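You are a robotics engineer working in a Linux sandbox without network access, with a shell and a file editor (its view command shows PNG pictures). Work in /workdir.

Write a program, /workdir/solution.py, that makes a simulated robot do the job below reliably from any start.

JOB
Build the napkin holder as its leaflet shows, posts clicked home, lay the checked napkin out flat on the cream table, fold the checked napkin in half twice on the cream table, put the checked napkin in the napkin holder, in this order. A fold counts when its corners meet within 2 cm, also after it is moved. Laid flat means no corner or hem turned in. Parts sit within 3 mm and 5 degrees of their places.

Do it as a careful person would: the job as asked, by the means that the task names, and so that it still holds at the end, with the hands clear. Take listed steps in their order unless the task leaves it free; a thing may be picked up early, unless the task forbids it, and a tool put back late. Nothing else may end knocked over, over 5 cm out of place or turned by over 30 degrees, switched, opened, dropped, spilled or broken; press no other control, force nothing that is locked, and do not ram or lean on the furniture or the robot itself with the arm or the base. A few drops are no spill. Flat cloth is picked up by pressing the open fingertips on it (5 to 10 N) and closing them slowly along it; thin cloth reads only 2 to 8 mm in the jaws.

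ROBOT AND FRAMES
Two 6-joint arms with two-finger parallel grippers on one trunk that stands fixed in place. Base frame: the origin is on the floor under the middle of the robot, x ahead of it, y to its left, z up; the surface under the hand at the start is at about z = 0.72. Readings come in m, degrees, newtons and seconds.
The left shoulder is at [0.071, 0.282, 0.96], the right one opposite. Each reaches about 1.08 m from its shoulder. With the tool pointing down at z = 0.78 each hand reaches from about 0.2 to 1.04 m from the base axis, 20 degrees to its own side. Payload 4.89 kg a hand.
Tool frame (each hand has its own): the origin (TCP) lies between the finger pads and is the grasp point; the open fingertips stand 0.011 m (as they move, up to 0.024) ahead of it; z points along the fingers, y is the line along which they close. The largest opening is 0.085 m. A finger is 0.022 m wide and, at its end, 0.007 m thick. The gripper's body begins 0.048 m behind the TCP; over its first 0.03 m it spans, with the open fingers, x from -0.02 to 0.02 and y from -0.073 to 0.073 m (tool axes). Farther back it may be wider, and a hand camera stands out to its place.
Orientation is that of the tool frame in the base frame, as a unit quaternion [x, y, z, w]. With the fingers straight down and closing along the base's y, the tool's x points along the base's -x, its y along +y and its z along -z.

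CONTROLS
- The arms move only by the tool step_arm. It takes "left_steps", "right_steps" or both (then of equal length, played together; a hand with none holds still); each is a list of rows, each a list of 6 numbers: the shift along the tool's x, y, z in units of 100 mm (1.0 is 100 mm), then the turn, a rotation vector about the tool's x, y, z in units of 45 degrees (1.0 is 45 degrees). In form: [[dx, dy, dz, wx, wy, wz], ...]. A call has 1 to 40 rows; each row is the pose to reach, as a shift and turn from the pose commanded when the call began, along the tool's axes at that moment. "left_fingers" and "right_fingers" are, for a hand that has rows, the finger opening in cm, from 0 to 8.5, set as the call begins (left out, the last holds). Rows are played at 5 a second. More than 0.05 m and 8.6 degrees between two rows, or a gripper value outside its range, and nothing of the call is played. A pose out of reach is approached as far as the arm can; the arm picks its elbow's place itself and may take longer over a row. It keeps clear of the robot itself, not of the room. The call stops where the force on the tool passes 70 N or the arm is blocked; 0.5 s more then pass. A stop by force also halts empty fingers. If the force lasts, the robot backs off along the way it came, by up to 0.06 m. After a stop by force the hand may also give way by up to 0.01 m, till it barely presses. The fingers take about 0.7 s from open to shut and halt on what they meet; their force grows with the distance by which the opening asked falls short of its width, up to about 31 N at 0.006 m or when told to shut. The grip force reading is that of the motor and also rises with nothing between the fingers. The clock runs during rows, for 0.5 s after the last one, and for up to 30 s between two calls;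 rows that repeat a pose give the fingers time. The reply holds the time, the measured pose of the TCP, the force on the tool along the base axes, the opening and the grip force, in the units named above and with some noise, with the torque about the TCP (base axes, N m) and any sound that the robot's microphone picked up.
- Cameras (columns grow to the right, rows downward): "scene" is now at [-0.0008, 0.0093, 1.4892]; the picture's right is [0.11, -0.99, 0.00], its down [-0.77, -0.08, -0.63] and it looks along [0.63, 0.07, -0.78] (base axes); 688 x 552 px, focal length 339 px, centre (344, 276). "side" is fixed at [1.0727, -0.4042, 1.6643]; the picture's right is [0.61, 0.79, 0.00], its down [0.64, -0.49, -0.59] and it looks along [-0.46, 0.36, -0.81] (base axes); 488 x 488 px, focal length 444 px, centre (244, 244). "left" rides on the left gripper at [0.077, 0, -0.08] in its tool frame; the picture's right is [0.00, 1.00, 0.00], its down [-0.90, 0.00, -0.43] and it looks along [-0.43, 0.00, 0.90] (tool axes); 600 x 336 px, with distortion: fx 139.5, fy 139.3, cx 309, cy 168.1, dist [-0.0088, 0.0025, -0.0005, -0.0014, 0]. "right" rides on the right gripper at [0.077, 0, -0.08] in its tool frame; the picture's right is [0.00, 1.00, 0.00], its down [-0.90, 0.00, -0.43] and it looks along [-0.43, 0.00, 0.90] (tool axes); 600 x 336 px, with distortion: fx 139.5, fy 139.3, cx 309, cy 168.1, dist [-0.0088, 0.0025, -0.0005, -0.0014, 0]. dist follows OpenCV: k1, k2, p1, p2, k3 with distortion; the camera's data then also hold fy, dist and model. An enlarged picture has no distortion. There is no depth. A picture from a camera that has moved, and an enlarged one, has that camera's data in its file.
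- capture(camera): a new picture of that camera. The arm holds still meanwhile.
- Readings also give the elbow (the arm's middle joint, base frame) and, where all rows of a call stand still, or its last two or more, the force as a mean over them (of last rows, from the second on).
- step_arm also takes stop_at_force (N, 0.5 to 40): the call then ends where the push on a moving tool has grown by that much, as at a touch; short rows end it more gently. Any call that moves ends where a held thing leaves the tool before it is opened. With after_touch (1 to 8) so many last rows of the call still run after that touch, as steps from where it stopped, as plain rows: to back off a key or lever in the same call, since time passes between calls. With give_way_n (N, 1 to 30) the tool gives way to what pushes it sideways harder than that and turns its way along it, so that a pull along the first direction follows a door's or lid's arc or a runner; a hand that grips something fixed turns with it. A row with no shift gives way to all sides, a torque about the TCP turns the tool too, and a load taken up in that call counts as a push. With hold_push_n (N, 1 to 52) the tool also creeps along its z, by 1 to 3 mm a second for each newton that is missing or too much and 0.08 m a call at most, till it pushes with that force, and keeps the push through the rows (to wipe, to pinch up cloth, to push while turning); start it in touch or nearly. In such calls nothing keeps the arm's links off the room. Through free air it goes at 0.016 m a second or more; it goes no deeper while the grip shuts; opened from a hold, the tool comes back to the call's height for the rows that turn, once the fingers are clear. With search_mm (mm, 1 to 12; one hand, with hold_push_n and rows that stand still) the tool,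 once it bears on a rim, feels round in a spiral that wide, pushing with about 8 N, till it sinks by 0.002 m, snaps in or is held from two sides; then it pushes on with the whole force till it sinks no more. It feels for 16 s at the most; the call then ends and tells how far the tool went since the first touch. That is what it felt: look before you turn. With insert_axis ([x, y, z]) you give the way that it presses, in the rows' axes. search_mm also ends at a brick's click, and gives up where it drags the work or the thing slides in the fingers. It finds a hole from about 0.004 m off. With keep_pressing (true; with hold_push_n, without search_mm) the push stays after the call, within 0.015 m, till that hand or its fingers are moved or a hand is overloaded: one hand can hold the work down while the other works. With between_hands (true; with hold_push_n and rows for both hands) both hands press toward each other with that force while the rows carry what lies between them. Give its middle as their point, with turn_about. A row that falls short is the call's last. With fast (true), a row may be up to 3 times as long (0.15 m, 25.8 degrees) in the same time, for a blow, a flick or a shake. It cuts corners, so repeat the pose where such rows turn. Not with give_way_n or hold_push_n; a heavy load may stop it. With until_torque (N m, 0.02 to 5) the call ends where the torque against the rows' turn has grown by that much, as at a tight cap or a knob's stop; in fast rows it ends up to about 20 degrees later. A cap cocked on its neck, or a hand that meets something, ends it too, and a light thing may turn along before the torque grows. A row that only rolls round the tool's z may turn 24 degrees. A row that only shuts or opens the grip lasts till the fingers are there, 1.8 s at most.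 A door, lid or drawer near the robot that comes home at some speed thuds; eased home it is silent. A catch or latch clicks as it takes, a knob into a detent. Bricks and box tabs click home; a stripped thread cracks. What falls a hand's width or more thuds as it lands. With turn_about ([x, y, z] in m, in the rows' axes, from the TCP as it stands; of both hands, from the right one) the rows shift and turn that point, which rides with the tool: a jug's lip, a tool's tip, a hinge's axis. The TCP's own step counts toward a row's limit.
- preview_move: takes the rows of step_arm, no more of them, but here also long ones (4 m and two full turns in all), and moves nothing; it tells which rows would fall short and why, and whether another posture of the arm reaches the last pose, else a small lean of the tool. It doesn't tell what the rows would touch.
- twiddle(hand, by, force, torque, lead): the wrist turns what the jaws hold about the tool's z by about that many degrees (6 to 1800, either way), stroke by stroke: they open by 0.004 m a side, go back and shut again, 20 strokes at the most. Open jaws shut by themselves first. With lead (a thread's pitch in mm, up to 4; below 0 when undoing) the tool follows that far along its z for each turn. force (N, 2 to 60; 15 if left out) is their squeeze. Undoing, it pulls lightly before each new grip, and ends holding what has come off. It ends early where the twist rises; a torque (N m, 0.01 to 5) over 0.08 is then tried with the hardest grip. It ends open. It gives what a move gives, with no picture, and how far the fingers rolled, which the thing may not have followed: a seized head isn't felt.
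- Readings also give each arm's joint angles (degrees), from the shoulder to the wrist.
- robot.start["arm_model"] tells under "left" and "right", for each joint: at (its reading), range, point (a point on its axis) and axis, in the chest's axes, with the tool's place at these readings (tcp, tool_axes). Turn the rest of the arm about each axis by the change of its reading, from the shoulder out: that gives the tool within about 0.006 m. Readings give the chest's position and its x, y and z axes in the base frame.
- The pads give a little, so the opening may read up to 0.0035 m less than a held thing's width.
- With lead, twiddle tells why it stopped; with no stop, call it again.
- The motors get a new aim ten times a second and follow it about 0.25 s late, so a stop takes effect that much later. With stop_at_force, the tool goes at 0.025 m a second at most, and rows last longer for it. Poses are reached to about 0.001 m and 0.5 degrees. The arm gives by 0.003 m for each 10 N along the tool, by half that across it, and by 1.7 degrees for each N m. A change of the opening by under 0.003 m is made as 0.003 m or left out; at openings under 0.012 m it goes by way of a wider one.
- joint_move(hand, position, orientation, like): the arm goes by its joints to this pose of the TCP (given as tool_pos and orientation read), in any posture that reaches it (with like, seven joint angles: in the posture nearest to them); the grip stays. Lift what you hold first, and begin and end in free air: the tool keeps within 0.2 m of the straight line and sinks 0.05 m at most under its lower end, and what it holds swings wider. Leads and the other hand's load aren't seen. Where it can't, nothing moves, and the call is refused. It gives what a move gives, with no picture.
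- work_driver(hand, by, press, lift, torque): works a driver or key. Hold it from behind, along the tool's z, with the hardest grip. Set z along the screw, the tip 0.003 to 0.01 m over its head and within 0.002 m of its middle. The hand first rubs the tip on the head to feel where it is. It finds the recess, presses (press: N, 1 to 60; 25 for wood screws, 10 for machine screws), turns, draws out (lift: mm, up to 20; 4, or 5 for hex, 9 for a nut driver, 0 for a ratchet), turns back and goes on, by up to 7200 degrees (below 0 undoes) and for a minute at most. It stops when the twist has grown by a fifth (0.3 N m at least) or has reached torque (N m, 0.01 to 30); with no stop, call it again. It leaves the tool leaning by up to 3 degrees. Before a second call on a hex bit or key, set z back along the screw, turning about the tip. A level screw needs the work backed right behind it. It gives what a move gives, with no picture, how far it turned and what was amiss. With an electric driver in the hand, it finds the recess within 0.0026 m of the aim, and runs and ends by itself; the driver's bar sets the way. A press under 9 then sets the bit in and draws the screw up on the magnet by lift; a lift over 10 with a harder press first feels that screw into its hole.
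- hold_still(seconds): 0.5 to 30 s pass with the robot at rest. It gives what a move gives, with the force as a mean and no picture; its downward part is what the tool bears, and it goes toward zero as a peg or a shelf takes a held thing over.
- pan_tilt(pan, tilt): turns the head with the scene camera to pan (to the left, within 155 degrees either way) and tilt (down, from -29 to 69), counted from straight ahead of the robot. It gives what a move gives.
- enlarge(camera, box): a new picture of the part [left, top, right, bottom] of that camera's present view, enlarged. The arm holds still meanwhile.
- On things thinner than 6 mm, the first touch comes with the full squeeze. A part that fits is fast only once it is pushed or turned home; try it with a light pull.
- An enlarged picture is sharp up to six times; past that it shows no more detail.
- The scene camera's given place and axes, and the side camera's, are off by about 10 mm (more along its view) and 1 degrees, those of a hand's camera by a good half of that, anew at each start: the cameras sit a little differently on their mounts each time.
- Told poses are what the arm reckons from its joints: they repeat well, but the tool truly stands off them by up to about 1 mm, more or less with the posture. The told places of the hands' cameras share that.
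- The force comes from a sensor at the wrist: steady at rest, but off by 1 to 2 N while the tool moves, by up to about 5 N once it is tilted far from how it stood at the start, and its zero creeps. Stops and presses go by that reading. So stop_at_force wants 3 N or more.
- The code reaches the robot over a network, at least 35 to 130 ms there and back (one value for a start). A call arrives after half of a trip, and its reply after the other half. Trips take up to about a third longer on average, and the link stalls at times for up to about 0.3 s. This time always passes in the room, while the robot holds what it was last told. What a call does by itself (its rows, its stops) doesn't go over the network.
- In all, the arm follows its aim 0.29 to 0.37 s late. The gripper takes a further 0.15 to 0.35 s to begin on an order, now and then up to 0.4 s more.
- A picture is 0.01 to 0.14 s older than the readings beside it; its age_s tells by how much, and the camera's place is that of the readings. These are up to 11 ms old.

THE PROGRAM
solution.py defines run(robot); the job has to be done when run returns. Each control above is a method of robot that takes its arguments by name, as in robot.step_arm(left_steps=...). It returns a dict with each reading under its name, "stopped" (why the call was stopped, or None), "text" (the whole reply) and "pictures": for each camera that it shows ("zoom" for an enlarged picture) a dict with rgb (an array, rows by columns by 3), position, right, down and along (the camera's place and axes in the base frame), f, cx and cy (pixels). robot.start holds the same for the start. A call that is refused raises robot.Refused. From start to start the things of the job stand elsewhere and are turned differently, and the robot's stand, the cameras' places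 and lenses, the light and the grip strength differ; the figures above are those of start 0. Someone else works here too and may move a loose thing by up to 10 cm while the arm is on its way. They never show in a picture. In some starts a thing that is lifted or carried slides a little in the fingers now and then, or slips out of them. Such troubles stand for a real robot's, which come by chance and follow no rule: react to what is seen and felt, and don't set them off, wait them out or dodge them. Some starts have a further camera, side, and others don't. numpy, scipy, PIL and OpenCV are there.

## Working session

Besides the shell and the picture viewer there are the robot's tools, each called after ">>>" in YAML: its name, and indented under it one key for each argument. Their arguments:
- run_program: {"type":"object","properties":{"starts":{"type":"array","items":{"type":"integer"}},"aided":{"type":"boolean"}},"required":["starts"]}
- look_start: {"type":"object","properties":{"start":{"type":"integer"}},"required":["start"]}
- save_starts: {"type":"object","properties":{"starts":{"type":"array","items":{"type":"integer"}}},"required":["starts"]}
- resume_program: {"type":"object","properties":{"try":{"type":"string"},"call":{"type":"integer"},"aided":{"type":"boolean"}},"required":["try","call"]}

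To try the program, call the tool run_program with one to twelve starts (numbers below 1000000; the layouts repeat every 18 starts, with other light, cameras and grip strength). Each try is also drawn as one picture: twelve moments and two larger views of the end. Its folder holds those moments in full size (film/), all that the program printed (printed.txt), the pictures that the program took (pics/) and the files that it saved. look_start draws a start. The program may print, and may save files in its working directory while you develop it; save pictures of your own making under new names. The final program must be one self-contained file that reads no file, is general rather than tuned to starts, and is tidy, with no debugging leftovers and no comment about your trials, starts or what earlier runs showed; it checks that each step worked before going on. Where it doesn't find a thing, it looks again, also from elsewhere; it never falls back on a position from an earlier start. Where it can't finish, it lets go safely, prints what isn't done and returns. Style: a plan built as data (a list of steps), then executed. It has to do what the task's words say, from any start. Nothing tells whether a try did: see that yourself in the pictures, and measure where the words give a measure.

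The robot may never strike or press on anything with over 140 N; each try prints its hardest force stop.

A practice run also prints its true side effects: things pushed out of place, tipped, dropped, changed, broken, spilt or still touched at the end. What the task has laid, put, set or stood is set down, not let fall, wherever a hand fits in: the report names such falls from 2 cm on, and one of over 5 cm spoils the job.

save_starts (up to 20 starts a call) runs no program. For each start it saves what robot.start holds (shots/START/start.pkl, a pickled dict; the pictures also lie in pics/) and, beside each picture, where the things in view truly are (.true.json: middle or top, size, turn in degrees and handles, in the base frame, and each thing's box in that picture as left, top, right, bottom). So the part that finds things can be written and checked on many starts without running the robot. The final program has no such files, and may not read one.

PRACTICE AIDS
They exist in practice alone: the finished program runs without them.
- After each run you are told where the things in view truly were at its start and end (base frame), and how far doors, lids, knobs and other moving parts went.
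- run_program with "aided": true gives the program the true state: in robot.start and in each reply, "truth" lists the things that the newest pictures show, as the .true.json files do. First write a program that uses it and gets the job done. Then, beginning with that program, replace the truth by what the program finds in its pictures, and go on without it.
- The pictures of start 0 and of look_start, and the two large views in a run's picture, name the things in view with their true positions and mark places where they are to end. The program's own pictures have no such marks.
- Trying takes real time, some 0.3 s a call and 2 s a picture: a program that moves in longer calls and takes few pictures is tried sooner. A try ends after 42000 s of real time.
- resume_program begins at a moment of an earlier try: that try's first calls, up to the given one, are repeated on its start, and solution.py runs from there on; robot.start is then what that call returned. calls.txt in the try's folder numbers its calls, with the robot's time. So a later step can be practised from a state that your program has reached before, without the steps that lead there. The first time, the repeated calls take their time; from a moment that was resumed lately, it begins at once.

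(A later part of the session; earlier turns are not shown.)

```bash
cd /workdir; cat src/fold.py; cat src/eye.py; cat lib.py mk.py mkdev.sh
```

```text
# ---------------------------------------------------------------- folding the napkin

FOLD_BITE, FIRM, HALF = 0.06, 14, 0.156
LANDING = ((-0.158, 0.19, 0), (-0.148, 0.15, 0), (-0.053, 0.112, 0), (0.032, 0.028, 0.57), (0.062, 0.008, 1))
LEAVING = ((0.092, 0.028, 0.85), (0.095, 0.12, 0.3))
Fold = collections.namedtuple("Fold", "cost tools spin way centre lean")


def line_pinches(bench, ends, acrosses):
    """The ways for both hands to pinch at the two ends of a line, as (cost, tools)."""
    found = []
    for order in ((0, 1), (1, 0)):
        if unit(ends[order[0]] - ends[order[1]])[1] > -0.3:
            options = [contacts(bench, hand, ends[k], acrosses[k], FOLD_BITE) for hand, k in zip(HANDS, order)]
            found += both_contacts(bench, options, [np.zeros(3)] * 2)
    return found


def swinging(bench, tools, place, spin, height, spread=0.0):
    """The stops that carry the hanging napkin to that place and turn it on the way."""
    start = held_line(tools)[0]
    for share in np.linspace(0, 1, 2 + int(abs(spin) / 25))[:-1]:
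        yield swung(bench, tools, start + share * (at_height(place, TABLE) - start) + UP * height, share * spin, AHEAD, 0, spread)


def fold_course(bench, plan, tools, spread=0.0):
    """The stops that hang the halves up, those that draw them onto the table, the front one underneath, and those
    that take the open fingers off them."""
    def along(path):
        return (swung(bench, tools, plan.centre + plan.way * s + UP * z, plan.spin, plan.way, plan.lean * leaned, spread)
                for s, z, leaned in path)

    return swinging(bench, tools, plan.centre + plan.way * LANDING[0][0], plan.spin, 0.18, spread), along(LANDING), along(LEAVING)


def best_fold(bench, starts, width, sequel):
    """The cheapest fold that the arms can do, or None. `starts` holds (cost, tools, front); `sequel` tells the cost of
    the next step for a napkin that was drawn that way onto that place."""
    blocks, plans, known, best = bench.blocks(), [], {}, None
    for angle, x, y in itertools.product(range(0, 360, 30), (0, -0.04, -0.08, 0.05), (0, -0.05, 0.06, 0.12)):
        way, centre = direction(angle), bench.spot + vec(x, y, 0)
        if clearance(bench, rim_of(centre - way * 0.035, way, HALF + 0.08, width), blocks[1:]) > 0.01:
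            for (cost, tools, front), lean in itertools.product(starts, (35, 20)):
                spin = wrap(angle - heading(front))
                if abs(spin) < 115:
                    cost += 2 * norm(centre - bench.spot) + abs(spin) / 200 + abs(wrap(angle, 90)) / 200 + (35 - lean) / 20
                    plans.append(Fold(cost, tools, spin, way, centre, lean))
    for plan in sorted(plans, key=lambda plan: plan.cost):
        if best is not None and plan.cost > best.cost - 0.1:
            break
        key = id(plan.centre)
        if plan.cost + known.get(key, 0) < (best.cost if best else np.inf) and passes(
                bench, plan.tools, itertools.chain(*fold_course(bench, plan, plan.tools)), blocks):
            if key not in known:
                known[key] = sequel(plan.centre, plan.way)
            if plan.cost + known[key] < (best.cost if best else np.inf):
                best = plan._replace(cost=plan.cost + known[key])
    return best


def first_fold(bench, napkin):
    """The plan for the first fold. A corner that curls up could get tucked in if its half landed underneath."""
    starts, curls = [], [max(0, gap - 0.002) for gap, _, _ in napkin.gaps()[:4]]
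    for k in range(2):
        a, b, c, d = np.roll(napkin.corners, -k, 0)
        ends = np.array([a + b, d + c]) / 2
        inward = unit(ends[1] - ends[0]) * 0.03
        front = np.cross(UP, inward) * np.sign(np.cross(UP, inward) @ (b - a))
        risks = max(curls[k + 1], curls[k + 2]), max(curls[k], curls[k - 1])
        for cost, tools in line_pinches(bench, at_table(ends + (inward, -inward)), (unit(b - a), unit(c - d))):
            starts += [(0.5 * cost + 60 * risk, tools, front * sense) for risk, sense in zip(risks, (1, -1))]

    def sequel(centre, way):
        pinches = line_pinches(bench, centre + np.outer((1, -1), way) * (HALF / 2 - 0.015), [np.cross(UP, way)] * 2)
        return min((cost for cost, _ in pinches), default=np.inf) * 0.7

    return best_fold(bench, starts, SIDE, sequel)


def at_table(points):
    return np.array([at_height(point, TABLE) for point in points])


def strip_ends(napkin):
    """The middles of the halved napkin's two ends and those of its two long edges."""
    middle, long, short = napkin.box()
    ends = np.array([np.mean([napkin.edge(middle + short * k, long * sense) for k in (-0.3, 0.3)], axis=0) for sense in (1, -1)])
    return at_table(ends), at_table([napkin.edge(ends.mean(0), short * sense) for sense in (1, -1)])


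def second_fold(bench, napkin):
    ends, edges = strip_ends(napkin)
    inward, across = unit(edges[1] - edges[0]) * 0.012, unit(ends[0] - ends[1])
    starts = [(0.7 * cost, tools, np.cross(UP, inward) * sense)
              for cost, tools in line_pinches(bench, edges + (inward, -inward), (across, across)) for sense in (1, -1)]

    def sequel(centre, way):
        plan = best_stowing(bench, centre + way * HALF / 2, way)
        return np.inf if plan is None else plan.cost

    return best_fold(bench, starts, SIDE / 2, sequel)


def fold(bench, napkin, plan, push, stretch):
    """Pinch up the middle line, so that the halves hang together, and draw them onto the table."""
    if plan is None:
        bench.folds = -1
        raise Trouble("the napkin does not lie within reach for the fold")
    dbg_plan('fold', plan.tools)
    note('plan', round(plan.cost, 2), 'spin', round(plan.spin), 'way', round(heading(plan.way)), 'lean', plan.lean, plan.centre[:2])
    hover(bench, plan.tools, FOLD_BITE)
    check_unmoved(bench, "left", napkin)
    bench.folds = -1
    pinch(bench, plan.tools, {hand: np.zeros(3) for hand in HANDS}, push)
    dbg_hands(bench, 'shut', HANDS)
    tools = present(bench, HANDS)
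    carry(bench, [next(fold_course(bench, plan, tools)[0])], 0.12)
    lifting, landing, leaving = map(list, fold_course(bench, plan, tools, draw_taut(bench, stretch) if stretch else 0.0))
    dbg_hands(bench, 'hang', HANDS[:1])
    bench.napkin, bench.trail = plan.centre, -plan.way
    carry(bench, lifting[1:] + landing, 0.1)
    dbg_hands(bench, 'down', HANDS[:1])
    release(bench, 0.022, leaving)
    return see_napkin(bench)


def fold_once(bench):
    napkin, bench.seen = bench.seen or see_napkin(bench), None
    napkin = fold(bench, napkin, first_fold(bench, napkin) if napkin.flat else None, PUSH, 0.01)
    if not napkin.measures(SIDE, HALF):
        raise Trouble("the halves do not meet")
    bench.folds, bench.seen = 1, napkin


def fold_again(bench):
    napkin, bench.seen = bench.seen or see_napkin(bench), None
    napkin = fold(bench, napkin, second_fold(bench, napkin) if napkin.measures(SIDE, HALF) else None, FIRM, 0)
    if not napkin.measures(HALF, HALF):
        raise Trouble("the quarters do not meet")
    bench.folds, bench.seen = 2, napkin


# ---------------------------------------------------------------- putting it away

EDGE_BITE = 0.05
OVER_WALL = ((-0.165, 0.215, 0), (-0.165, 0.165, 0), (-0.1, 0.15, 10), (-0.04, 0.11, 20), (0.01, 0.06, 20), (0.04, 0.032, 15),
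             (0.055, 0.022, 10))
Stowing = collections.namedtuple("Stowing", "cost tools drag spin way")


def stow_course(bench, plan, tools):
    """The stops that hang the folded napkin up and draw it over the holder's side, which bends its end back."""
    middle, start = at_height(bench.holder[:3, 3], TABLE), held_line(tools)[0]
    yield swung(bench, tools, start + plan.drag + UP * 0.07, 0, AHEAD, 0)
    yield from swinging(bench, tools, middle + plan.way * OVER_WALL[0][0], plan.spin, OVER_WALL[0][1])
    for along, z, lean in OVER_WALL:
        yield swung(bench, tools, middle + plan.way * along + UP * z, plan.spin, plan.way, lean)


def best_stowing(bench, edge, front):
    """The cheapest way to take the napkin at that place of its last fold, which faces `front`, into the holder."""
    plans, drag, blocks = [], -front * EDGE_BITE / 2, bench.blocks()
    for hand, k in itertools.product(HANDS, range(4)):
        way = direction(heading(bench.holder[:3, 0]) + 90 * k)
        # Other things may lie close behind the holder and to its right.
        spin, crowded = wrap(heading(way) - heading(front)), max(0, way[1], -way[0])
        for cost, tool in contacts(bench, hand, edge - front * (0.035 - EDGE_BITE / 2), front, EDGE_BITE)[:4]:
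            # The outer finger has to reach down to the table while the inner one stands on the cloth.
            tool = touching(apply(tool, UP * tip_reach(EDGE_BITE)), leaning(front, 3) @ tool[:3, :3], EDGE_BITE)
            plans.append(Stowing(cost + abs(spin) / 400 + crowded, {hand: tool}, drag, spin, way))
    return next((plan for plan in sorted(plans, key=lambda plan: plan.cost)
                 if passes(bench, plan.tools, stow_course(bench, plan, plan.tools), blocks)), None)


def see_into_holder(bench):
    """The outline of the napkin in the holder, or None."""
    view = look_down(bench, bench.holder[:3, 3], 0.36, 0.17)
    napkin, _ = trace(view, bench.holder[:3, 3], lambda points: on_holder(bench, points, 0.08), PLATE_TOP + 0.004)
    dbg_cloth(bench, view, napkin, True)
    return napkin


def put_away(bench):
    """Take the napkin by its last fold, where all its layers buckle up together, and lay it in the holder."""
    napkin, bench.seen = bench.seen or see_napkin(bench), None
    check_holder(bench)
    middle, *sides = napkin.box()
    front = max(sides, key=lambda side: abs(side @ bench.trail))
    front = -unit(front) * np.sign(front @ bench.trail)
    plan = best_stowing(bench, at_height(napkin.edge(middle, front), TABLE), front) if napkin.measures(HALF, HALF) else None
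    if plan is None:
        bench.folds = -1
        raise Trouble("the napkin no longer lies folded within reach")
    hands = list(plan.tools)
    dbg_plan('stow', plan.tools)
    note('plan', round(plan.cost, 2), 'spin', round(plan.spin), 'way', round(heading(plan.way)))
    hover(bench, plan.tools, EDGE_BITE)
    check_unmoved(bench, hands[0], napkin)
    bench.folds = -1
    pinch(bench, plan.tools, {hands[0]: plan.drag}, FIRM)
    dbg_hands(bench, 'shut', hands)
    stops = list(stow_course(bench, plan, present(bench, hands)))
    carry(bench, stops[:-len(OVER_WALL) + 1], 0.12)
    dbg_hands(bench, 'hang', hands)
    carry(bench, stops[-len(OVER_WALL) + 1:], 0.08)
    dbg_hands(bench, 'in', hands)
    release(bench, 0.035, [{hands[0]: shifted(bench.rig.tool(hands[0]), plan.way * 0.005 + UP * z)} for z in (0.04, 0.12)])
    bench.napkin = at_height(bench.holder[:3, 3], TABLE)
    napkin = see_into_holder(bench)
    if napkin is None or not on_holder(bench, napkin.rim, -0.015).all():
        raise Trouble("the napkin does not lie in the holder")
    bench.folds = 2


# ---------------------------------------------------------------- pictures

class View:
    """An undistorted picture; `frame` holds the camera's place and its right, down and along axes."""

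    def __init__(self, picture, trim=np.eye(4), white=None):
        self.rgb, self.white = picture["rgb"], white
        self.told = camera_frame(picture)
        self.frame = self.told @ trim
        self.f, self.centre = picture["f"], vec(picture["cx"], picture["cy"]) - 0.5
        self.logs = np.log(cv2.GaussianBlur(self.rgb.astype(np.float32), (0, 0), 0.7) + 12)
        self.fingers = []

    @property
    def place(self):
        return self.frame[:3, 3]

    def project(self, points):
        local = (np.asarray(points) - self.place) @ self.frame[:3, :3]
        return self.centre + self.f * local[..., :2] / np.maximum(local[..., 2:], 1e-4)

    def scale(self, points):
        """Pixels to the metre at these points."""
        return self.f / np.maximum((points - self.place) @ self.frame[:3, 2], 0.02)

    def sample(self, pixels, image=None):
        """Colours at the pixels; NaN outside the picture."""
        image = self.rgb.astype(np.float32) if image is None else image
        grid = pixels.astype(np.float32).reshape(len(pixels), -1, 2)
        colours = cv2.remap(image, grid, None, cv2.INTER_LINEAR, borderValue=(np.nan,) * 3)
        return colours.reshape(pixels.shape[:-1] + image.shape[2:])


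def camera_frame(picture):
    axes = np.column_stack([picture["right"], picture["down"], picture["along"]])
    return pose(picture["position"], Rotation.from_matrix(axes).as_matrix())


class Eye:
    """The camera on one hand; `trim` corrects its told place and `white` is the table's tint in it."""

    def __init__(self, rig, hand):
        self.rig, self.hand = rig, hand
        self.lens = View(rig.robot.start["pictures"][hand])
        self.mount = np.linalg.inv(rig.tool(hand)) @ self.lens.told
        self.trim, self.white = np.eye(4), None

    def look(self, points=None):
        """An enlarged picture that takes in the points as far as it can, or else the whole view."""
        tool, size = self.rig.tool(self.hand), vec(*self.lens.rgb.shape[1::-1])
        low, high = vec(0, 0), size
        if points is not None:
            self.lens.frame = tool @ self.mount @ self.trim
            pixels = self.lens.project(points).clip(0, size)
            low, high = pixels.min(0), pixels.max(0)
        half = np.maximum((high - low) / 2, 24)
        middle = ((low + high) / 2).clip(half, size - half)
        box = np.r_[np.floor(middle - half), np.ceil(middle + half)].astype(int).tolist()
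        picture = self.rig.call("enlarge", camera=self.hand, box=box)["pictures"]["zoom"]
        # The camera's place is reckoned from the tool's reading, so that the two can't disagree.
        place = self.rig.place(self.hand) + camera_frame(picture)[:3, :3] @ self.mount[:3, :3].T @ self.mount[:3, 3]
        view = View({**picture, "position": place}, self.trim, self.white)
        view.fingers = [(fingers_shape(round(self.rig.opening(self.hand), 3)), tool)]
        if self.white is None:
            view.white = self.white = table_white(view)
        return view

    def aim(self, target, distance, axes, slope=0.2):
        """The tool pose with these axes whose camera sees the target, at that slope towards the fingers."""
        return pose(target - axes @ (unit((-slope, 0, 1)) * distance + self.mount[:3, 3]), axes)
"""dev: load src modules into one namespace"""
import pickle,glob,sys,time
def load(*names):
    g={'__name__':'sol'}
    for n in names: exec(compile(open(f'/workdir/src/{n}.py').read(),n+'.py','exec'),g)
    del g['__name__']
    return g
def sheet(ims,cols,out,sc=1.0,labels=None):
    import cv2,numpy as np
    L=[]
    for k,i in enumerate(ims):
        i=np.nan_to_num(np.asarray(i)).clip(0,255).astype(np.uint8)
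        if i.ndim==2: i=np.dstack([i]*3)
        i=cv2.resize(np.ascontiguousarray(i[:,:,::-1]),None,fx=sc,fy=sc,interpolation=cv2.INTER_AREA)
        if labels: cv2.putText(i,str(labels[k]),(3,12),0,0.42,(0,0,255),1)
        L.append(i)
    W=max(i.shape[1] for i in L); rows=[]
    for k in range(0,len(L),cols):
        g=L[k:k+cols]; H=max(i.shape[0] for i in g); r=np.zeros((H,W*cols,3),np.uint8)
        for j,i in enumerate(g): r[:i.shape[0],j*W:j*W+i.shape[1]]=i
        rows.append(r)
    cv2.imwrite('/workdir/tmp/'+out+'.png',np.vstack(rows))
def survey():
    return {int(f.split('start')[1].split('/')[0]):pickle.load(open(f,'rb')) for f in sorted(glob.glob('/workdir/runs/016_*/data.pkl'))}
def reload_view(g,f):
    "dbg pickle -> View, things"
    v,things=pickle.load(open(f,'rb')); T=v['told']
    w=g['View'](dict(rgb=v['rgb'],position=T[:3,3],right=T[:3,0],down=T[:3,1],along=T[:3,2],f=v['f'],cx=v['centre'][0]+.5,cy=v['centre'][1]+.5),white=v['white'])
    w.frame=v['frame']; w.fingers=[(g['Shape'](b),F) for b,F in v['fingers']]
    kinds={len(g[k].boxes):g[k] for k in('POST','SLAT','PLATE')}
    return w,[(kinds.get(len(b)) or g['Shape'](b),F) for b,F in things]
#!/usr/bin/env python3
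import sys
open('/workdir/solution.py','w').write('\n'.join(open('/workdir/src/'+n+'.py').read() for n in sys.argv[1:]))
compile(open('/workdir/solution.py').read(),'solution.py','exec')
./mk.py core eye fit find outline bench build hands room flat fold dev main
```

```bash
cd /workdir; cat src/fit.py src/find.py; cat mock.py; cat tmp/tr.py; cat src/rs.py
```

```text
# ---------------------------------------------------------------- shapes and their edges

SIGNS = np.array(list(itertools.product((-1, 1), repeat=3)), float)


def blocked(points, eye, boxes):
    """Which points have one of the boxes, rows of (middle, half size), between them and the eye?"""
    ray = (eye - points)[:, None] + 1e-12
    near = (boxes[:, :3] - points[:, None]) / ray
    reach = (boxes[:, 3:] - 2e-4) / np.abs(ray)
    return (np.maximum((near - reach).max(2), 0) < np.minimum((near + reach).min(2), 1)).any(1)


class Shape:
    """A rigid thing made of boxes, with points along its creases."""

    def __init__(self, boxes):
        self.boxes = np.array(boxes, float)
        corners = (self.boxes[:, None, :3] + self.boxes[:, None, 3:] * SIGNS).reshape(-1, 3)
        self.middle, self.half = (corners.max(0) + corners.min(0)) / 2, np.ptp(corners, axis=0) / 2
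        self.corners = self.middle + self.half * SIGNS
        self.hull = np.linspace(self.corners[:4], self.corners[4:], 2 + int(self.half[0] / 0.01)).reshape(-1, 3)
        points, runs = [], []
        for box, axis in itertools.product(self.boxes, range(3)):
            run, u, v = np.roll(np.eye(3), -axis, 0)
            length = 2 * box[3 + axis] - 0.003
            steps = np.linspace(-length / 2, length / 2, int(np.clip(length / 0.003, 3, 60)))
            for a, b in itertools.product((-1, 1), repeat=2):
                line = box[:3] + (a * u + b * v) * box[3:] + steps[:, None] * run
                filled = sum(self.holds(line + (c * u + d * v) * 1e-4).astype(int)
                             for c, d in itertools.product((-1, 1), repeat=2))
                points += list(line[filled % 2 == 1])
                runs += [run] * int((filled % 2).sum())
        self.points, self.runs = np.array(points), np.array(runs)

    def holds(self, points):
        return (np.abs(points[:, None] - self.boxes[:, :3]) < self.boxes[:, 3:]).all(2).any(1)


def edge_offsets(view, pixels, normals, span):
    """How far along its normal each pixel lies from the best edge within `span`, and that edge's strength."""
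    steps = np.arange(-span - 2, span + 2.1, 0.5)
    runs = normals[:, ::-1] * (1, -1)
    profile = sum(view.sample(pixels[:, None] + steps[:, None] * normals[:, None] + k * runs[:, None], view.logs)
                  for k in (-1.5, 0, 1.5)) / 3
    slope = np.nan_to_num(np.linalg.norm(profile[:, 4:] - profile[:, :-4], axis=2))
    steps = steps[2:-2]
    peak = (slope[:, 1:-1] >= slope[:, :-2]) & (slope[:, 1:-1] > slope[:, 2:])
    merit = np.minimum(slope[:, 1:-1], 0.6) * peak * np.exp(-(steps[1:-1] / span) ** 2)
    best, rows = merit.argmax(1) + 1, np.arange(len(pixels))
    before, at, after = (slope[rows, best + k] for k in (-1, 0, 1))
    fine = (before - after) / np.minimum(2 * (before - 2 * at + after), -1e-6)
    return steps[best] + 0.5 * fine.clip(-1, 1), np.where(merit.max(1) > 0, at, 0)


def visible_edges(view, shape, frame, others):
    """The shape's edge points that the view shows, with their pixels and normals."""
    points = apply(frame, shape.points)
    pixels = view.project(points)
    runs = view.project(points + shape.runs @ frame[:3, :3].T * 1e-3) - pixels
    length = np.linalg.norm(runs, axis=1)
    shown = ((pixels > 3) & (pixels < vec(*view.rgb.shape[1::-1]) - 4)).all(1) & (length > 3e-4 * view.scale(points))
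    for thing, place in [(shape, frame), *others, *view.fingers]:
        back = np.linalg.inv(place)
        shown[shown] = ~blocked(apply(back, points[shown]), apply(back, view.place), thing.boxes)
    return shape.points[shown], pixels[shown], runs[shown, ::-1] * (1, -1) / length[shown, None]


def fit_edges(views, shape, arrange, leeway, spans, others=()):
    """Find the values for which `arrange` (values -> the shape's frame, the cameras' trim) lays the shape's edges
    on those in the views. `leeway` is the expected size of each value and `spans` the search widths in m.
    Returns the values and the share of the edges that match."""
    def arranged(values):
        frame, trim = arrange(values)
        for view in views:
            view.frame = view.frame if trim is None else view.told @ trim
        return frame

    def misses(values):
        frame = arranged(values)
        return np.concatenate([((view.project(apply(frame, points)) - goals) * normals).sum(1)
                               for view, (points, goals, normals) in zip(views, matches)])

    leeway, values = np.array(leeway, float), np.zeros(len(leeway))
    for span in spans:
        frame, matches, strengths, widths = arranged(values), [], [], []
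        for view in views:
            points, pixels, normals = visible_edges(view, shape, frame, others)
            if len(points) < 12:
                return values, 0.0
            width = max(2.0, np.ceil(span * np.median(view.scale(apply(frame, points)))))
            offsets, strength = edge_offsets(view, pixels, normals, width)
            matches.append((points, pixels + offsets[:, None] * normals, normals))
            strengths.append(strength)
            widths.append(np.full(len(points), max(0.7, width / 4)))
        trust, widths = np.clip((np.concatenate(strengths) - 0.04) / 0.12, 0, 1), np.concatenate(widths)
        miss = misses(values)
        slopes = np.column_stack([(misses(values + step) - miss) * 100 for step in np.diag(leeway) / 100])
        change = np.zeros(len(values))
        for spread in (3, 1.5, 1, 1):
            weights = trust / (1 + ((miss + slopes @ change) / (spread * widths)) ** 2) ** 2 / widths ** 2 / 8
            change = -np.linalg.solve(slopes.T * weights @ slopes + np.eye(len(values)),
                                      slopes.T * weights @ miss + values / leeway)
        values = values + change * leeway
    return values, float(np.mean(trust * (np.abs(misses(values)) < 1.8 * widths)))


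def slid(frame, values):
    """The frame, shifted on the table and turned about its own upright."""
    return pose(frame[:3, 3] + vec(values[0], values[1], 0), turn(UP, values[2]) @ frame[:3, :3])


def jolted(frame, values):
    return frame @ pose(values[:3], rotation(np.radians(values[3:6])))


def fit_flat(views, shape, frame, spans=(0.005, 0.003, 0.002, 0.001), others=()):
    values, share = fit_edges(views, shape, lambda v: (slid(frame, v), None), (0.01, 0.01, 10), spans, others)
    return slid(frame, values), share


def best_around(fit, frame, step):
    """The best result of `fit`, which ends with a frame and a share; starts around the frame are tried till one
    matches well."""
    results = []
    for x, y in sorted(itertools.product((0, 1, -1), repeat=2), key=norm):
        results.append(fit(shifted(frame, vec(x, y, 0) * step)))
        if results[-1][-1] > 0.8:
            break
    return max(results, key=lambda result: result[-1] - 0.05 * norm((result[-2] - frame)[:2, 3]) / step)


PITCH, PLATE_TOP = 0.11, TABLE + 0.012
PEGS = [vec(a, b, 0) * PITCH for a, b in ((1, 1), (-1, 1), (-1, -1), (1, -1))]
SLAB = Shape([(0, 0, -0.006, 0.127, 0.127, 0.006)])
PLATE = Shape([*SLAB.boxes] + [(x, y, 0.004, 0.004, 0.004, 0.004) for x, y, _ in PEGS])
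POST = Shape([(0, 0, -0.018, 0.015, 0.015, 0.006), (0, 0, 0.006, 0.008, 0.008, 0.018)]
             + [(a * 0.01075, b * 0.01075, 0.006, 0.00425, 0.00425, 0.018) for a in (-1, 1) for b in (-1, 1)])
SLAT = Shape([(0, 0, 0, 0.1015, 0.006, 0.016)])


def tip_reach(opening):
    """How far the fingertips stand ahead of the TCP."""
    return float(np.interp(opening, (0.02, 0.035, 0.045, 0.06, 0.07, 0.085), (TIP, 0.0235, 0.022, 0.019, 0.016, 0.011)))


@functools.cache
def fingers_shape(opening):
    tip, boxes = tip_reach(opening), [(0, 0, -0.08, 0.022, 0.075, 0.035)]
    for side in (-1, 1):
        boxes += [(0, side * (opening / 2 + 0.0035), tip - 0.019, 0.012, 0.0045, 0.02),
                  (0, side * (opening / 2 + 0.01), tip - 0.035, 0.012, 0.006, 0.024),
                  (0, side * (opening / 2 + 0.02), tip - 0.058, 0.02, 0.022, 0.016)]
    return Shape(boxes)


# ---------------------------------------------------------------- finding things

def ramp(values, zero, one):
    return np.clip((values - zero) / (one - zero), 0, 1)


def tint_kept(logs):
    """The share of their tint that colours keep; the camera washes it out of the brightest."""
    return ramp(logs[..., 1:2], np.log(268), np.log(225))


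def table_white(view):
    """The table's tint, taken from the brightest of what lies below the camera."""
    colours = Plan(view.place, 0.6, 0.01).draw(view, view.logs).reshape(-1, 3)
    colours = colours[(colours[:, 1] > np.nanpercentile(colours[:, 1], 95) - 0.22) & (tint_kept(colours)[:, 0] > 0.5)]
    return np.median((colours - colours.mean(1, keepdims=True)) / tint_kept(colours), axis=0)


def untinted(view):
    """The logarithms of the picture's red, green and blue, with the table made grey."""
    return cv2.split((view.logs - view.white * tint_kept(view.logs)).astype(np.float32))


def colour_maps(view):
    """How much each pixel looks like the table, the plate, a post, a slat or the napkin."""
    red, green, blue = (cv2.GaussianBlur(colour, (0, 0), 0.8) for colour in untinted(view))
    warm, pink = red - blue, red + blue - 2 * green
    light = green - np.percentile(green, 90)
    return {"table": ramp(abs(warm), 0.11, 0.06) * ramp(abs(pink), 0.08, 0.04) * ramp(light, -0.9, -0.6),
            PLATE: ramp(warm, -0.07, -0.13) * ramp(warm, -0.4, -0.3) * ramp(pink, -0.04, 0),
            POST: ramp(pink, 0.02, 0.07) * ramp(pink, 0.42, 0.32) * ramp(warm, -0.13, -0.03),
            SLAT: ramp(warm, 0.15, 0.28) * ramp(pink, 0.06, 0.01),
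            "napkin": ramp(warm, -0.28, -0.38)}


class Plan:
    """A square map of a level plane; rows run along x and columns along y."""

    def __init__(self, middle, half, cell, z=TABLE):
        self.cell, self.count = cell, int(2 * half / cell)
        self.origin = vec(middle[0] - half, middle[1] - half, z)

    def places(self, cells):
        return self.origin + np.insert(np.asarray(cells, float), 2, 0, axis=-1) * self.cell

    def cells(self, places):
        return (np.asarray(places) - self.origin)[..., :2] / self.cell

    def grid(self):
        return self.places(np.indices((self.count,) * 2).transpose(1, 2, 0))

    def draw(self, view, image):
        return view.sample(view.project(self.grid()), image)


def lookup(view, mask, points, unseen):
    pixels = np.rint(view.project(points)).astype(int)
    shown = ((pixels >= 0) & (pixels < mask.shape[::-1])).all(-1)
    return np.where(shown, mask[pixels[..., 1] * shown, pixels[..., 0] * shown], unseen)


def resting(shape, axes, place):
    """The frame of the shape with these axes as it rests on the given point."""
    return pose(place - UP * (shape.corners @ axes.T)[:, 2].min(), axes)


def match_outline(view, mask, shape, axes, places, yaws, backdrop=None):
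    """The resting frame, over the places and yaws, whose outline best fits the mask, and its score."""
    half = np.abs(axes) @ shape.half
    spots = [np.linspace(-h + 0.002, h - 0.002, 2 if h < 0.01 else 3 if h < 0.05 else 7) for h in half[:2]]
    inner = np.array(list(itertools.product(*spots, (0.003, 2 * half[2] - 0.003))))
    gap = 0.004 + min(half[:2]) / 6
    rim = np.array([(x, side * (half[1] + gap), 0) for x in spots[0][::2] for side in (-1, 1)]
                   + [(side * (half[0] + gap), y, 0) for y in spots[1] for side in (-1, 1)])
    best = (-1.0, None)
    for yaw in yaws if len(places) else ():
        spin = turn(UP, yaw)
        around = places[:, None] + rim @ spin.T
        outer = np.minimum(lookup(view, mask, around, 0.3), lookup(view, mask, around + UP * 2 * half[2], 0.3))
        if backdrop is not None:
            outer = np.maximum(outer, 1 - lookup(view, backdrop, around, 0.3))
        scores = lookup(view, mask, places[:, None] + inner @ spin.T, 0.4).mean(1) - 0.6 * outer.mean(1)
        if scores.max() > best[0]:
            best = (float(scores.max()), resting(shape, spin @ axes, places[scores.argmax()]))
    return best


def find_plate(view):
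    """The frame of the middle of the plate's top, or None."""
    maps, plan = colour_maps(view), Plan(view.place, 0.9, 0.01)
    solid = cv2.blur(np.nan_to_num(plan.draw(view, maps[PLATE])), (13, 13)) > 0.75
    places = plan.places(np.argwhere(solid))
    for _ in range(3):
        score, frame = match_outline(view, maps[PLATE], SLAB, np.eye(3), places, range(0, 90, 5), maps["table"])
        if score < 0.3:
            break
        frame, share = best_around(lambda guess: fit_flat([view], PLATE, guess, (0.012, 0.008, 0.005, 0.003)), frame, 0.02)
        if share > 0.4:
            return frame
        places = places[np.linalg.norm(places - frame[:3, 3], axis=1) > 0.12]
    return None


def find_table(view, holder):
    """The corners, anticlockwise, of the part of the table top that reaches to just behind the plate."""
    plan = Plan(holder[:3, 3], 0.9, 0.005)
    bare = ndimage.binary_opening(plan.draw(view, colour_maps(view)["table"]) > 0.5, iterations=3)
    bare[int(plan.cells(holder[:3, 3] + 0.32)[0]):] = False
    labels, _ = ndimage.label(bare)
    near = np.linalg.norm(plan.grid() - holder[:3, 3], axis=2) < 0.22
    cells = np.argwhere(np.isin(labels, labels[near & bare])).astype(np.float32)
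    if len(cells) < 1000:
        raise Trouble("the table does not show")
    box = cv2.boxPoints(cv2.minAreaRect(cells))
    return plan.places(cv2.convexHull(box)[:, 0])


def inside(outline, points):
    """How far the points lie inside a convex outline that runs anticlockwise."""
    sides = np.roll(outline, -1, 0) - outline
    inward = np.cross(UP, sides / np.linalg.norm(sides, axis=1, keepdims=True))
    return ((np.asarray(points)[..., None, :] - outline) * inward).sum(-1).min(-1)


LYING, FLAT = turn((0, 1, 0), 90), turn((1, 0, 0), 90)
RESTS = {POST: [(LYING, range(yaw, yaw + 45, 9)) for yaw in (0, 45, 90, 135)] + [(np.eye(3), range(0, 90, 9))],
         SLAT: [(np.eye(3), range(0, 180, 3)), (FLAT, range(0, 180, 3))]}
END_FOR_END = pose(vec(0, 0, 0), turn((1, 0, 0), 180))


def find_parts(view, shape, places, count, others=()):
    """Up to `count` parts of that shape resting on the places, as (frame, share of edges that match)."""
    mask, found = colour_maps(view)[shape], []

    def erase(thing, frame):
        outline = cv2.convexHull(view.project(apply(frame, thing.corners)).clip(-1e4, 1e4).astype(np.int32))
        cv2.fillConvexPoly(mask, outline, 0.15)

    for thing, frame in others:
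        if thing is shape:
            erase(thing, frame)
    for _ in range(count + 2):
        places = places[lookup(view, mask, places + UP * 0.01, 0) > 0.4]
        fits = []
        for axes, yaws in RESTS[shape]:
            score, frame = match_outline(view, mask, shape, axes, places, yaws)
            for guess in ([frame, frame @ END_FOR_END] if shape is POST else [frame]) if score > 0.4 else ():
                fitted, share = fit_flat([view], shape, guess, others=others)
                fits.append((share + 0.5 * score, share, fitted))
        if not fits or len(found) == count:
            break
        _, share, frame = max(fits, key=lambda fit: fit[0])
        erase(shape, frame)
        if share > 0.3:
            found.append((frame, share))
    return found
"""offline kinematic mock of the cloth stage, for all layouts"""
import sys,os,pickle,time,traceback
sys.path.insert(0,'/workdir'); import lib
os.chdir('/workdir/tmp/mock')
g=lib.load('core','eye','fit','find','outline','bench','build','hands','room','flat','fold','dev','main'); globals().update(g); g['DETAIL']=False
BASES={0:(.67,.046),1:(.79,.045),2:(.84,.045),3:(.69,.045),4:(.59,-.355),5:(.74,-.005),6:(.64,-.105),7:(.44,-.105),8:(.69,-.055),9:(.49,.145),10:(.84,-.305),11:(.84,-.205),13:(.89,.045),14:(.59,-.455),15:(.84,-.055),16:(.54,-.005)}
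class Robot:
    class Refused(Exception): pass
    def __init__(s,n):
        s.start=pickle.load(open(f'/workdir/shots/{n}/start.pkl','rb')); s.base=vec(*BASES[n],TABLE); s.holder=s.base.copy()
        s.T={h:pose(s.start[h+'_tool_pos'],Rotation.from_quat(s.start[h+'_orientation']).as_matrix()) for h in HANDS}; s.o={h:.085 for h in HANDS}; s.t=0
        s.mount={h:np.linalg.inv(s.T[h])@camera_frame(s.start['pictures'][h]) for h in HANDS}
        s.cloth=(s.base+(0,.4,0),20,.17,.13,0); s.bad=[]; s.minapart=1
    def reply(s,**k):
        r=dict(t=s.t,text='',stopped=None,**k)
        for h in HANDS: r.update({h+'_tool_pos':s.T[h][:3,3].copy(),h+'_orientation':Rotation.from_matrix(s.T[h][:3,:3]).as_quat(),h+'_opening':s.o[h],h+'_ft_force':[0,0,0],h+'_gripper_force':0})
        return r
    def step_arm(s,**k):
        T0={h:s.T[h].copy() for h in HANDS}; n=max(len(k.get(h+'_steps',[])) for h in HANDS)
        for i in range(n):
            for h in HANDS:
                if h+'_steps' not in k: continue
                r=np.array(k[h+'_steps'][i]); T=T0[h]@pose(r[:3]/10,rotation(r[3:]*np.pi/4)); d,a=gap_between(s.T[h],T)
                if d>.05 or a>8.6: s.bad.append(('row',h,round(d,3),round(a,1)))
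                s.T[h]=T; m=s.bench.rig.arms[h].margin(T)
                if m<2: s.bad.append((s.stage,h,T[:3,3].round(2).tolist(),round(m)))
                else:
                    b=hand_balls(round(s.o[h],3)).copy(); b[:,:3]=apply(T,b[:,:3]); rr=room_around(b,s.bench.blocks()[1:])
                    if rr<0.001: s.bad.append((s.stage,h,'room',T[:3,3].round(2).tolist(),round(rr,3)))
            if all(s.bench.rig.arms[h].solve(s.T[h]) is not None for h in HANDS):
                a=apart(s.bench,s.T)
                if a<0.0: s.bad.append((s.stage,'apart',round(a,3)))
            if k.get('stop_at_force')==3 and 'left_steps' in k and norm((s.T['left']-s.T['right'])[:3,3])>(.39 if s.cloth[3]<.1 else .26): break
        for h in HANDS:
            if h+'_fingers' in k: s.o[h]=max(k[h+'_fingers']/100,.002)
        s.t+=n/5+.6
        return s.reply()
    def enlarge(s,camera,box):
        C=s.T[camera]@s.mount[camera]; l,t,r,b=box; z=min(600/(r-l),332/(b-t)); f=139.5*z; cx=300-((l+r)/2-309)*z; cy=166-((t+b)/2-168)*z
        u,v=np.meshgrid(np.arange(600)+.5,np.arange(332)+.5); d=np.dstack([(u-cx)/f,(v-cy)/f,np.ones_like(u)])@C[:3,:3].T
        P=C[:3,3]+d*((TABLE-C[2,3])/np.minimum(d[...,2],-1e-3))[...,None]; Q=P-s.base
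        im=np.zeros((332,600,3))+(90,60,30); im[(Q[...,0]>-.245)&(Q[...,0]<.435)&(Q[...,1]<.66)]=(220,200,170)
        im[(Q[...,0]>.15)&(Q[...,1]<.05)&(Q[...,1]>-.4)]=(200,200,205); im[(abs(Q[...,1]+.77)<.13)&(abs(Q[...,0])<.1)]=(200,60,50)
        im[np.abs(P-s.bench.holder[:3,3])[...,:2].max(-1)<.127]=(80,75,72)
        c,yaw,a,b,cut=s.cloth; L=(P-c)@turn(UP,yaw); m=(abs(L[...,0])<a/2+.003)&(abs(L[...,1])<b/2+.003)&(L[...,0]+L[...,1]<(a+b)/2+.01-cut)
        im[m]=(70,110,170); im[m&((abs(wrap(L[...,0],.083))<.003)|(abs(wrap(L[...,1],.083))<.003))&(np.abs(L[...,:2]).max(-1)<.162)&(np.abs(L[...,:2]).min(-1)<.12)]=(205,200,215)
        return s.reply(pictures={'zoom':dict(rgb=im.astype(np.uint8),position=C[:3,3],right=C[:3,0],down=C[:3,1],along=C[:3,2],f=f,cx=cx,cy=cy)})
def test(n):
    r=Robot(n); b=r.bench=Bench(r); B=r.base; open('log.txt','w'); said=[]
    g['note']=lambda *a: said.append(' '.join(map(str,a))) if a[0] in('plan','TROUBLE') else None
    g['dbg']=g['dbg_cloth']=lambda *a:None
    b.holder=pose(B+UP*.012-AHEAD*(.09 if B[0]>.78 else 0)); b.fitted={s:(POST if s[0]=='post' else SLAT) for s in SEATS}; b.back=B[0]+.147
    b.table=np.array([B+vec(x,y,0) for x,y in((-.245,-1.2),(.32,-1.2),(.32,.66),(-.245,.66))]); b.napkin=r.cloth[0]
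    for e in b.eyes.values(): e.white=np.log(vec(232,212,182))-np.log(vec(232,212,182)).mean()
    g['check_holder']=lambda *a:None
    def pull(bench,seat,shift): bench.holder=shifted(bench.holder,shift)
    g['pull_holder']=pull
    def wrapf(name,before,after):
        o=ORIG.setdefault(name,g[name])
        def w(*a):
            r.stage=name; before(*a); x=o(*a); after(*a); r.stage='after '+name; return x
        g[name]=w
    nop=lambda *a:None; r.k=0; r.next=None
    def sp(bench,nap,plan):
        sh=plan.grasp.shape; w=heading(plan.way); r.k+=sh is SQUARE
        r.cloth=(plan.centre,w,.42,.07,0) if sh is CONE else (plan.centre+plan.way*.1,w-45,.328,.328,.33) if sh is TRIANGLE else (plan.centre,w+2,.328,.328,.1*(r.k==1))
    def fo(bench,nap,plan,*a): r.next=plan and (plan.centre,heading(plan.way),.156,.331 if bench.folds==0 else .156,0)
    def st(*a): r.next=(at_height(b.holder[:3,3],TABLE),0,.16,.16,0)
    def rel(*a):
        if r.next: r.cloth,r.next=r.next,None
    wrapf('spread_out',nop,sp); wrapf('fold',fo,nop); wrapf('put_away',st,nop); wrapf('release',nop,rel)
    r.stage='start'; t=time.time()
    try:
        for h in HANDS: b.park(h)
        for step in PLAN[9:]: g[step.action.__name__](b)
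        res='ok'
    except Trouble as e: res=f'{step.name}: {e}'
    seen={}
    for x in r.bad: seen.setdefault(x[:3] if x[2]=='room' else x[:2],x)
    print(n,BASES[n],res,'spot',None if b.spot is None else b.spot[:2].round(2),'holder',b.holder[:2,3].round(2),'t',round(r.t),'cpu',round(time.time()-t),len(r.bad),list(seen.values())[:5],''.join('\n      '+x for x in said[-int(os.environ.get('N',6)):]),flush=True)
ORIG={}
if 'V' in os.environ: g['FINE']=eval(os.environ['V'])
for n in map(int,sys.argv[1:]) if sys.argv[1:] else BASES: test(n)
"planner on recorded states"
import sys; sys.path.insert(0,'/workdir')
import ds,types,time,pickle,cv2
from ds import *
G=load('core','eye','fit','find','outline','bench','build','hands','room','flat'); ds.g.update(G); globals().update(G)
D=sum((dataset(p) for p in sys.argv[1:]),[]); ims=[];L=[]
for name,n,v,c,s in D:
    b=Bench(types.SimpleNamespace(start=pickle.load(open('shots/0/start.pkl','rb'))))
    b.table,b.holder,b.spot,b.trail=s['table'],s['holder'],s['spot'],s['trail']; b.back,b.back_end=s['back']; b.fitted={k:(POST if k[0]=='post' else SLAT) for k in SEATS}; b.missed=[]
    im,px=ortho(n,v,half=.23,k=1.2); t=time.time()
    for p in c: cv2.circle(im,px(p),3,(255,0,0),-1)
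    if n.share>.45: cv2.polylines(im,[np.array([px(p) for p in n.corners])],True,(0,160,0),1)
    try:
        p=best_round(b,n,False,False)
        for hand,h in p.grasp.holds.items(): cv2.line(im,px(h.point-h.across*.025),px(h.point+h.across*.025),(255,0,255) if hand=='left' else (0,255,0),3)
        txt=f"{p.grasp.shape.drop} {p.grasp.cost:.1f} {p.cost:.1f} sp{p.spin:.0f} w{heading(p.way):.0f} {p.grasp.apex or ''} r{p.run-p.grasp.shape.length/2:.2f} {'F'*p.turned}"
    except Trouble: txt='none'
    cv2.putText(im,txt+f' {time.time()-t:.0f}s',(3,im.shape[0]-5),0,0.38,(0,0,0),1)
    ims.append(im);L.append(name[8:])
sheet(ims,7,'out',1,L)
class Revived:
    def __init__(self, robot, start): self._r, self.start = robot, start
    def __getattr__(self, n): return getattr(self._r, n)
def revive(robot, run, number):
    "a Bench as it was at picture `number` of that run"
    s = pickle.load(open(f'/workdir/runs/{run}/d{number:03d}_state.pk', 'rb'))
    start = dict(pickle.load(open('/workdir/shots/0/start.pkl', 'rb'))); start.update({k: v for k, v in robot.start.items() if k != 'pictures'})
    if 'eyes' not in s:
        start['pictures'] = {h: robot.capture(camera=h)['pictures'][h] for h in HANDS}
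    bench = Bench(Revived(robot, start))
    if 'eyes' in s:
        for h in HANDS:
            e = bench.eyes[h]; e.mount, e.trim, e.white, e.lens.f, e.lens.centre = s['eyes'][h]
        bench.fitted = {k: POST if k[0] == 'post' else SLAT for k in s['fitted']}
        for k, v in s['more'].items(): setattr(bench, k, v)
    else:
        for l in open(f'/workdir/runs/{run}/log.txt'):
            if '>> calib' in l:
                bench.eyes[l.split()[2]].trim = jolted(np.eye(4), np.array(l.split('[')[1].split(']')[0].split(), float) / 1000)
        bench.fitted = {k: POST if k[0] == 'post' else SLAT for k in SEATS}
    bench.table, bench.holder, bench.spot, bench.trail = s['table'], s['holder'], s['spot'], s['trail']
    bench.back, bench.back_end = s['back']
    bench.napkin = None if s['middle'] is None else at_height(s['middle'], TABLE)
    return bench
def peek(bench, hand, middle, distance=0.4):
    "picture of the napkin by this hand, leaving the other where it is"
    if 1:
        side = SIDES[hand]
        tool = bench.eyes[hand].aim(middle, distance, facing(0, 0, -side * 25), 0.07)
        bench.travel(hand, tool, fingers=0.085)
        view = bench.eyes[hand].look(area(middle, 0.24, 0))
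    napkin, whole = trace(view, middle, lambda p: inside(bench.table, p) > -0.02)
    dbg_cloth(bench, view, napkin, whole)
    return napkin
```

```bash
cd /workdir; cat ds.py; ls runs/060_start76 | head -80; grep ">> " runs/060_start76/log.txt | tail -30; grep ">> table" -A4 runs/060_start76/log.txt
```

```text
"""dev: dataset of traced napkins"""
from lib import *
import numpy as np,cv2,glob,pickle,os
g=load('core','eye','fit','find','outline')
def dataset(pattern):
    out=[]
    for f in sorted(glob.glob(pattern)):
        s=pickle.load(open(f.replace('_cloth.pkl','_state.pk'),'rb'))
        if s['middle'] is None or s['truth'] is None: continue
        v,_=reload_view(g,f)
        H=np.linalg.inv(s['holder']) if s['holder'] is not None else None
        n,whole=g['trace'](v,s['middle'],lambda p:(g['inside'](s['table'],p)>-0.02)&(np.abs(g['apply'](H,p)[...,:2]).max(-1)>0.132))
        if n is None or not whole: continue
        out.append((f.split('/')[-2][1:]+':'+os.path.basename(f)[1:4],n,v,np.array(s['truth']['own_corners']),s))
    return out
def ortho(n,v,half=0.21,k=1.5):
    im=np.nan_to_num(n.plan.draw(v,v.rgb.astype(np.float32))); c=n.plan.cells(n.middle).astype(int); h=int(half/n.plan.cell)
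    im=cv2.resize(np.ascontiguousarray(im[c[0]-h:c[0]+h,c[1]-h:c[1]+h][::-1,::-1]),None,fx=k,fy=k,interpolation=cv2.INTER_CUBIC).clip(0,255).astype(np.uint8)
    px=lambda p:tuple(((c+h-1-n.plan.cells(p))[::-1]*k+k/2).astype(int).tolist())
    return im,px
calls.txt
d001_holder.jpg
d001_holder.pkl
d002_stock.jpg
d002_stock.pkl
d003_pick.jpg
d003_pick.pkl
d004_held.jpg
d004_held.pkl
d005_held.jpg
d005_held.pkl
d006_holder.jpg
d006_holder.pkl
d007_held.jpg
d007_held.pkl
d008_holder.jpg
d008_holder.pkl
d009_pick.jpg
d009_pick.pkl
d010_held.jpg
d010_held.pkl
d011_held.jpg
d011_held.pkl
d012_holder.jpg
d012_holder.pkl
d013_held.jpg
d013_held.pkl
d014_holder.jpg
d014_holder.pkl
d015_pick.jpg
d015_pick.pkl
d016_held.jpg
d016_held.pkl
d017_held.jpg
d017_held.pkl
d018_holder.jpg
d018_holder.pkl
d019_held.jpg
d019_held.pkl
d020_holder.jpg
d020_holder.pkl
d021_pick.jpg
d021_pick.pkl
d022_held.jpg
d022_held.pkl
d023_held.jpg
d023_held.pkl
d024_pick.jpg
d024_pick.pkl
d025_held.jpg
d025_held.pkl
d026_held.jpg
d026_held.pkl
d027_holder.jpg
d027_holder.pkl
d028_held.jpg
d028_held.pkl
d029_holder.jpg
d029_holder.pkl
d030_pick.jpg
d030_pick.pkl
d031_held.jpg
d031_held.pkl
d032_held.jpg
d032_held.pkl
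d033_holder.jpg
d033_holder.pkl
d034_held.jpg
d034_held.pkl
d035_holder.jpg
d035_holder.pkl
d036_pick.jpg
d036_pick.pkl
d037_held.jpg
d037_held.pkl
d038_held.jpg
d038_held.pkl
d039_holder.jpg
d039_holder.pkl
d040_held.jpg
   >> upright [-0.3  0.2 -0.8]
   >> down [0.0841 0.8965 0.1521]
   >> press -0.2
   >> press -0.3
   >> STEP slide the far slat in 392
   >> TROUBLE no part is in sight that a hand could bring there
   >> holder [0.4261 0.3071] 0.0 0.92
   >> pic 51 holder
   >> pic 52 stock
   >> stock 0 [[0.605, -0.511, 0.726]]
   >> STEP slide the far slat in 397
   >> TROUBLE no part is in sight that a hand could bring there
   >> holder [0.3425 0.2557] 0.0 0.93
   >> pic 53 holder
   >> pic 54 stock
   >> stock 0 [[0.605, -0.511, 0.726]]
   >> STEP slide the far slat in 402
   >> TROUBLE no part is in sight that a hand could bring there
   >> holder [-0.0006 -0.1461] 0.0 0.92
   >> pic 55 holder
   >> pic 56 stock
   >> stock 0 [[0.605, -0.511, 0.726]]
   >> STEP slide the far slat in 407
   >> TROUBLE no part is in sight that a hand could bring there
   >> holder [-0.1342 -0.0117] 0.0 0.92
   >> pic 57 holder
   >> pic 58 stock
   >> stock 0 [[0.605, -0.511, 0.726]]
   >> STEP slide the far slat in 412
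   >> TROUBLE no part is in sight that a hand could bring there
   >> table [[ 0.3349 -1.2547  0.72  ]
 [ 0.9049 -1.2547  0.72  ]
 [ 0.9049  0.3153  0.72  ]
 [ 0.3349  0.3153  0.72  ]] heap (array([0.5799, 0.0503, 0.72  ]), array([0.055, 0.1  , 0.07 ]))
#26 t=49.7 real=44 step_arm {'right_steps': 5, 'right_fingers': 8.5} | r [0.6409, -0.3486, 1.0201] F[-0.1, 0.1, 0.8] o=0.0851 g=0.1 
```

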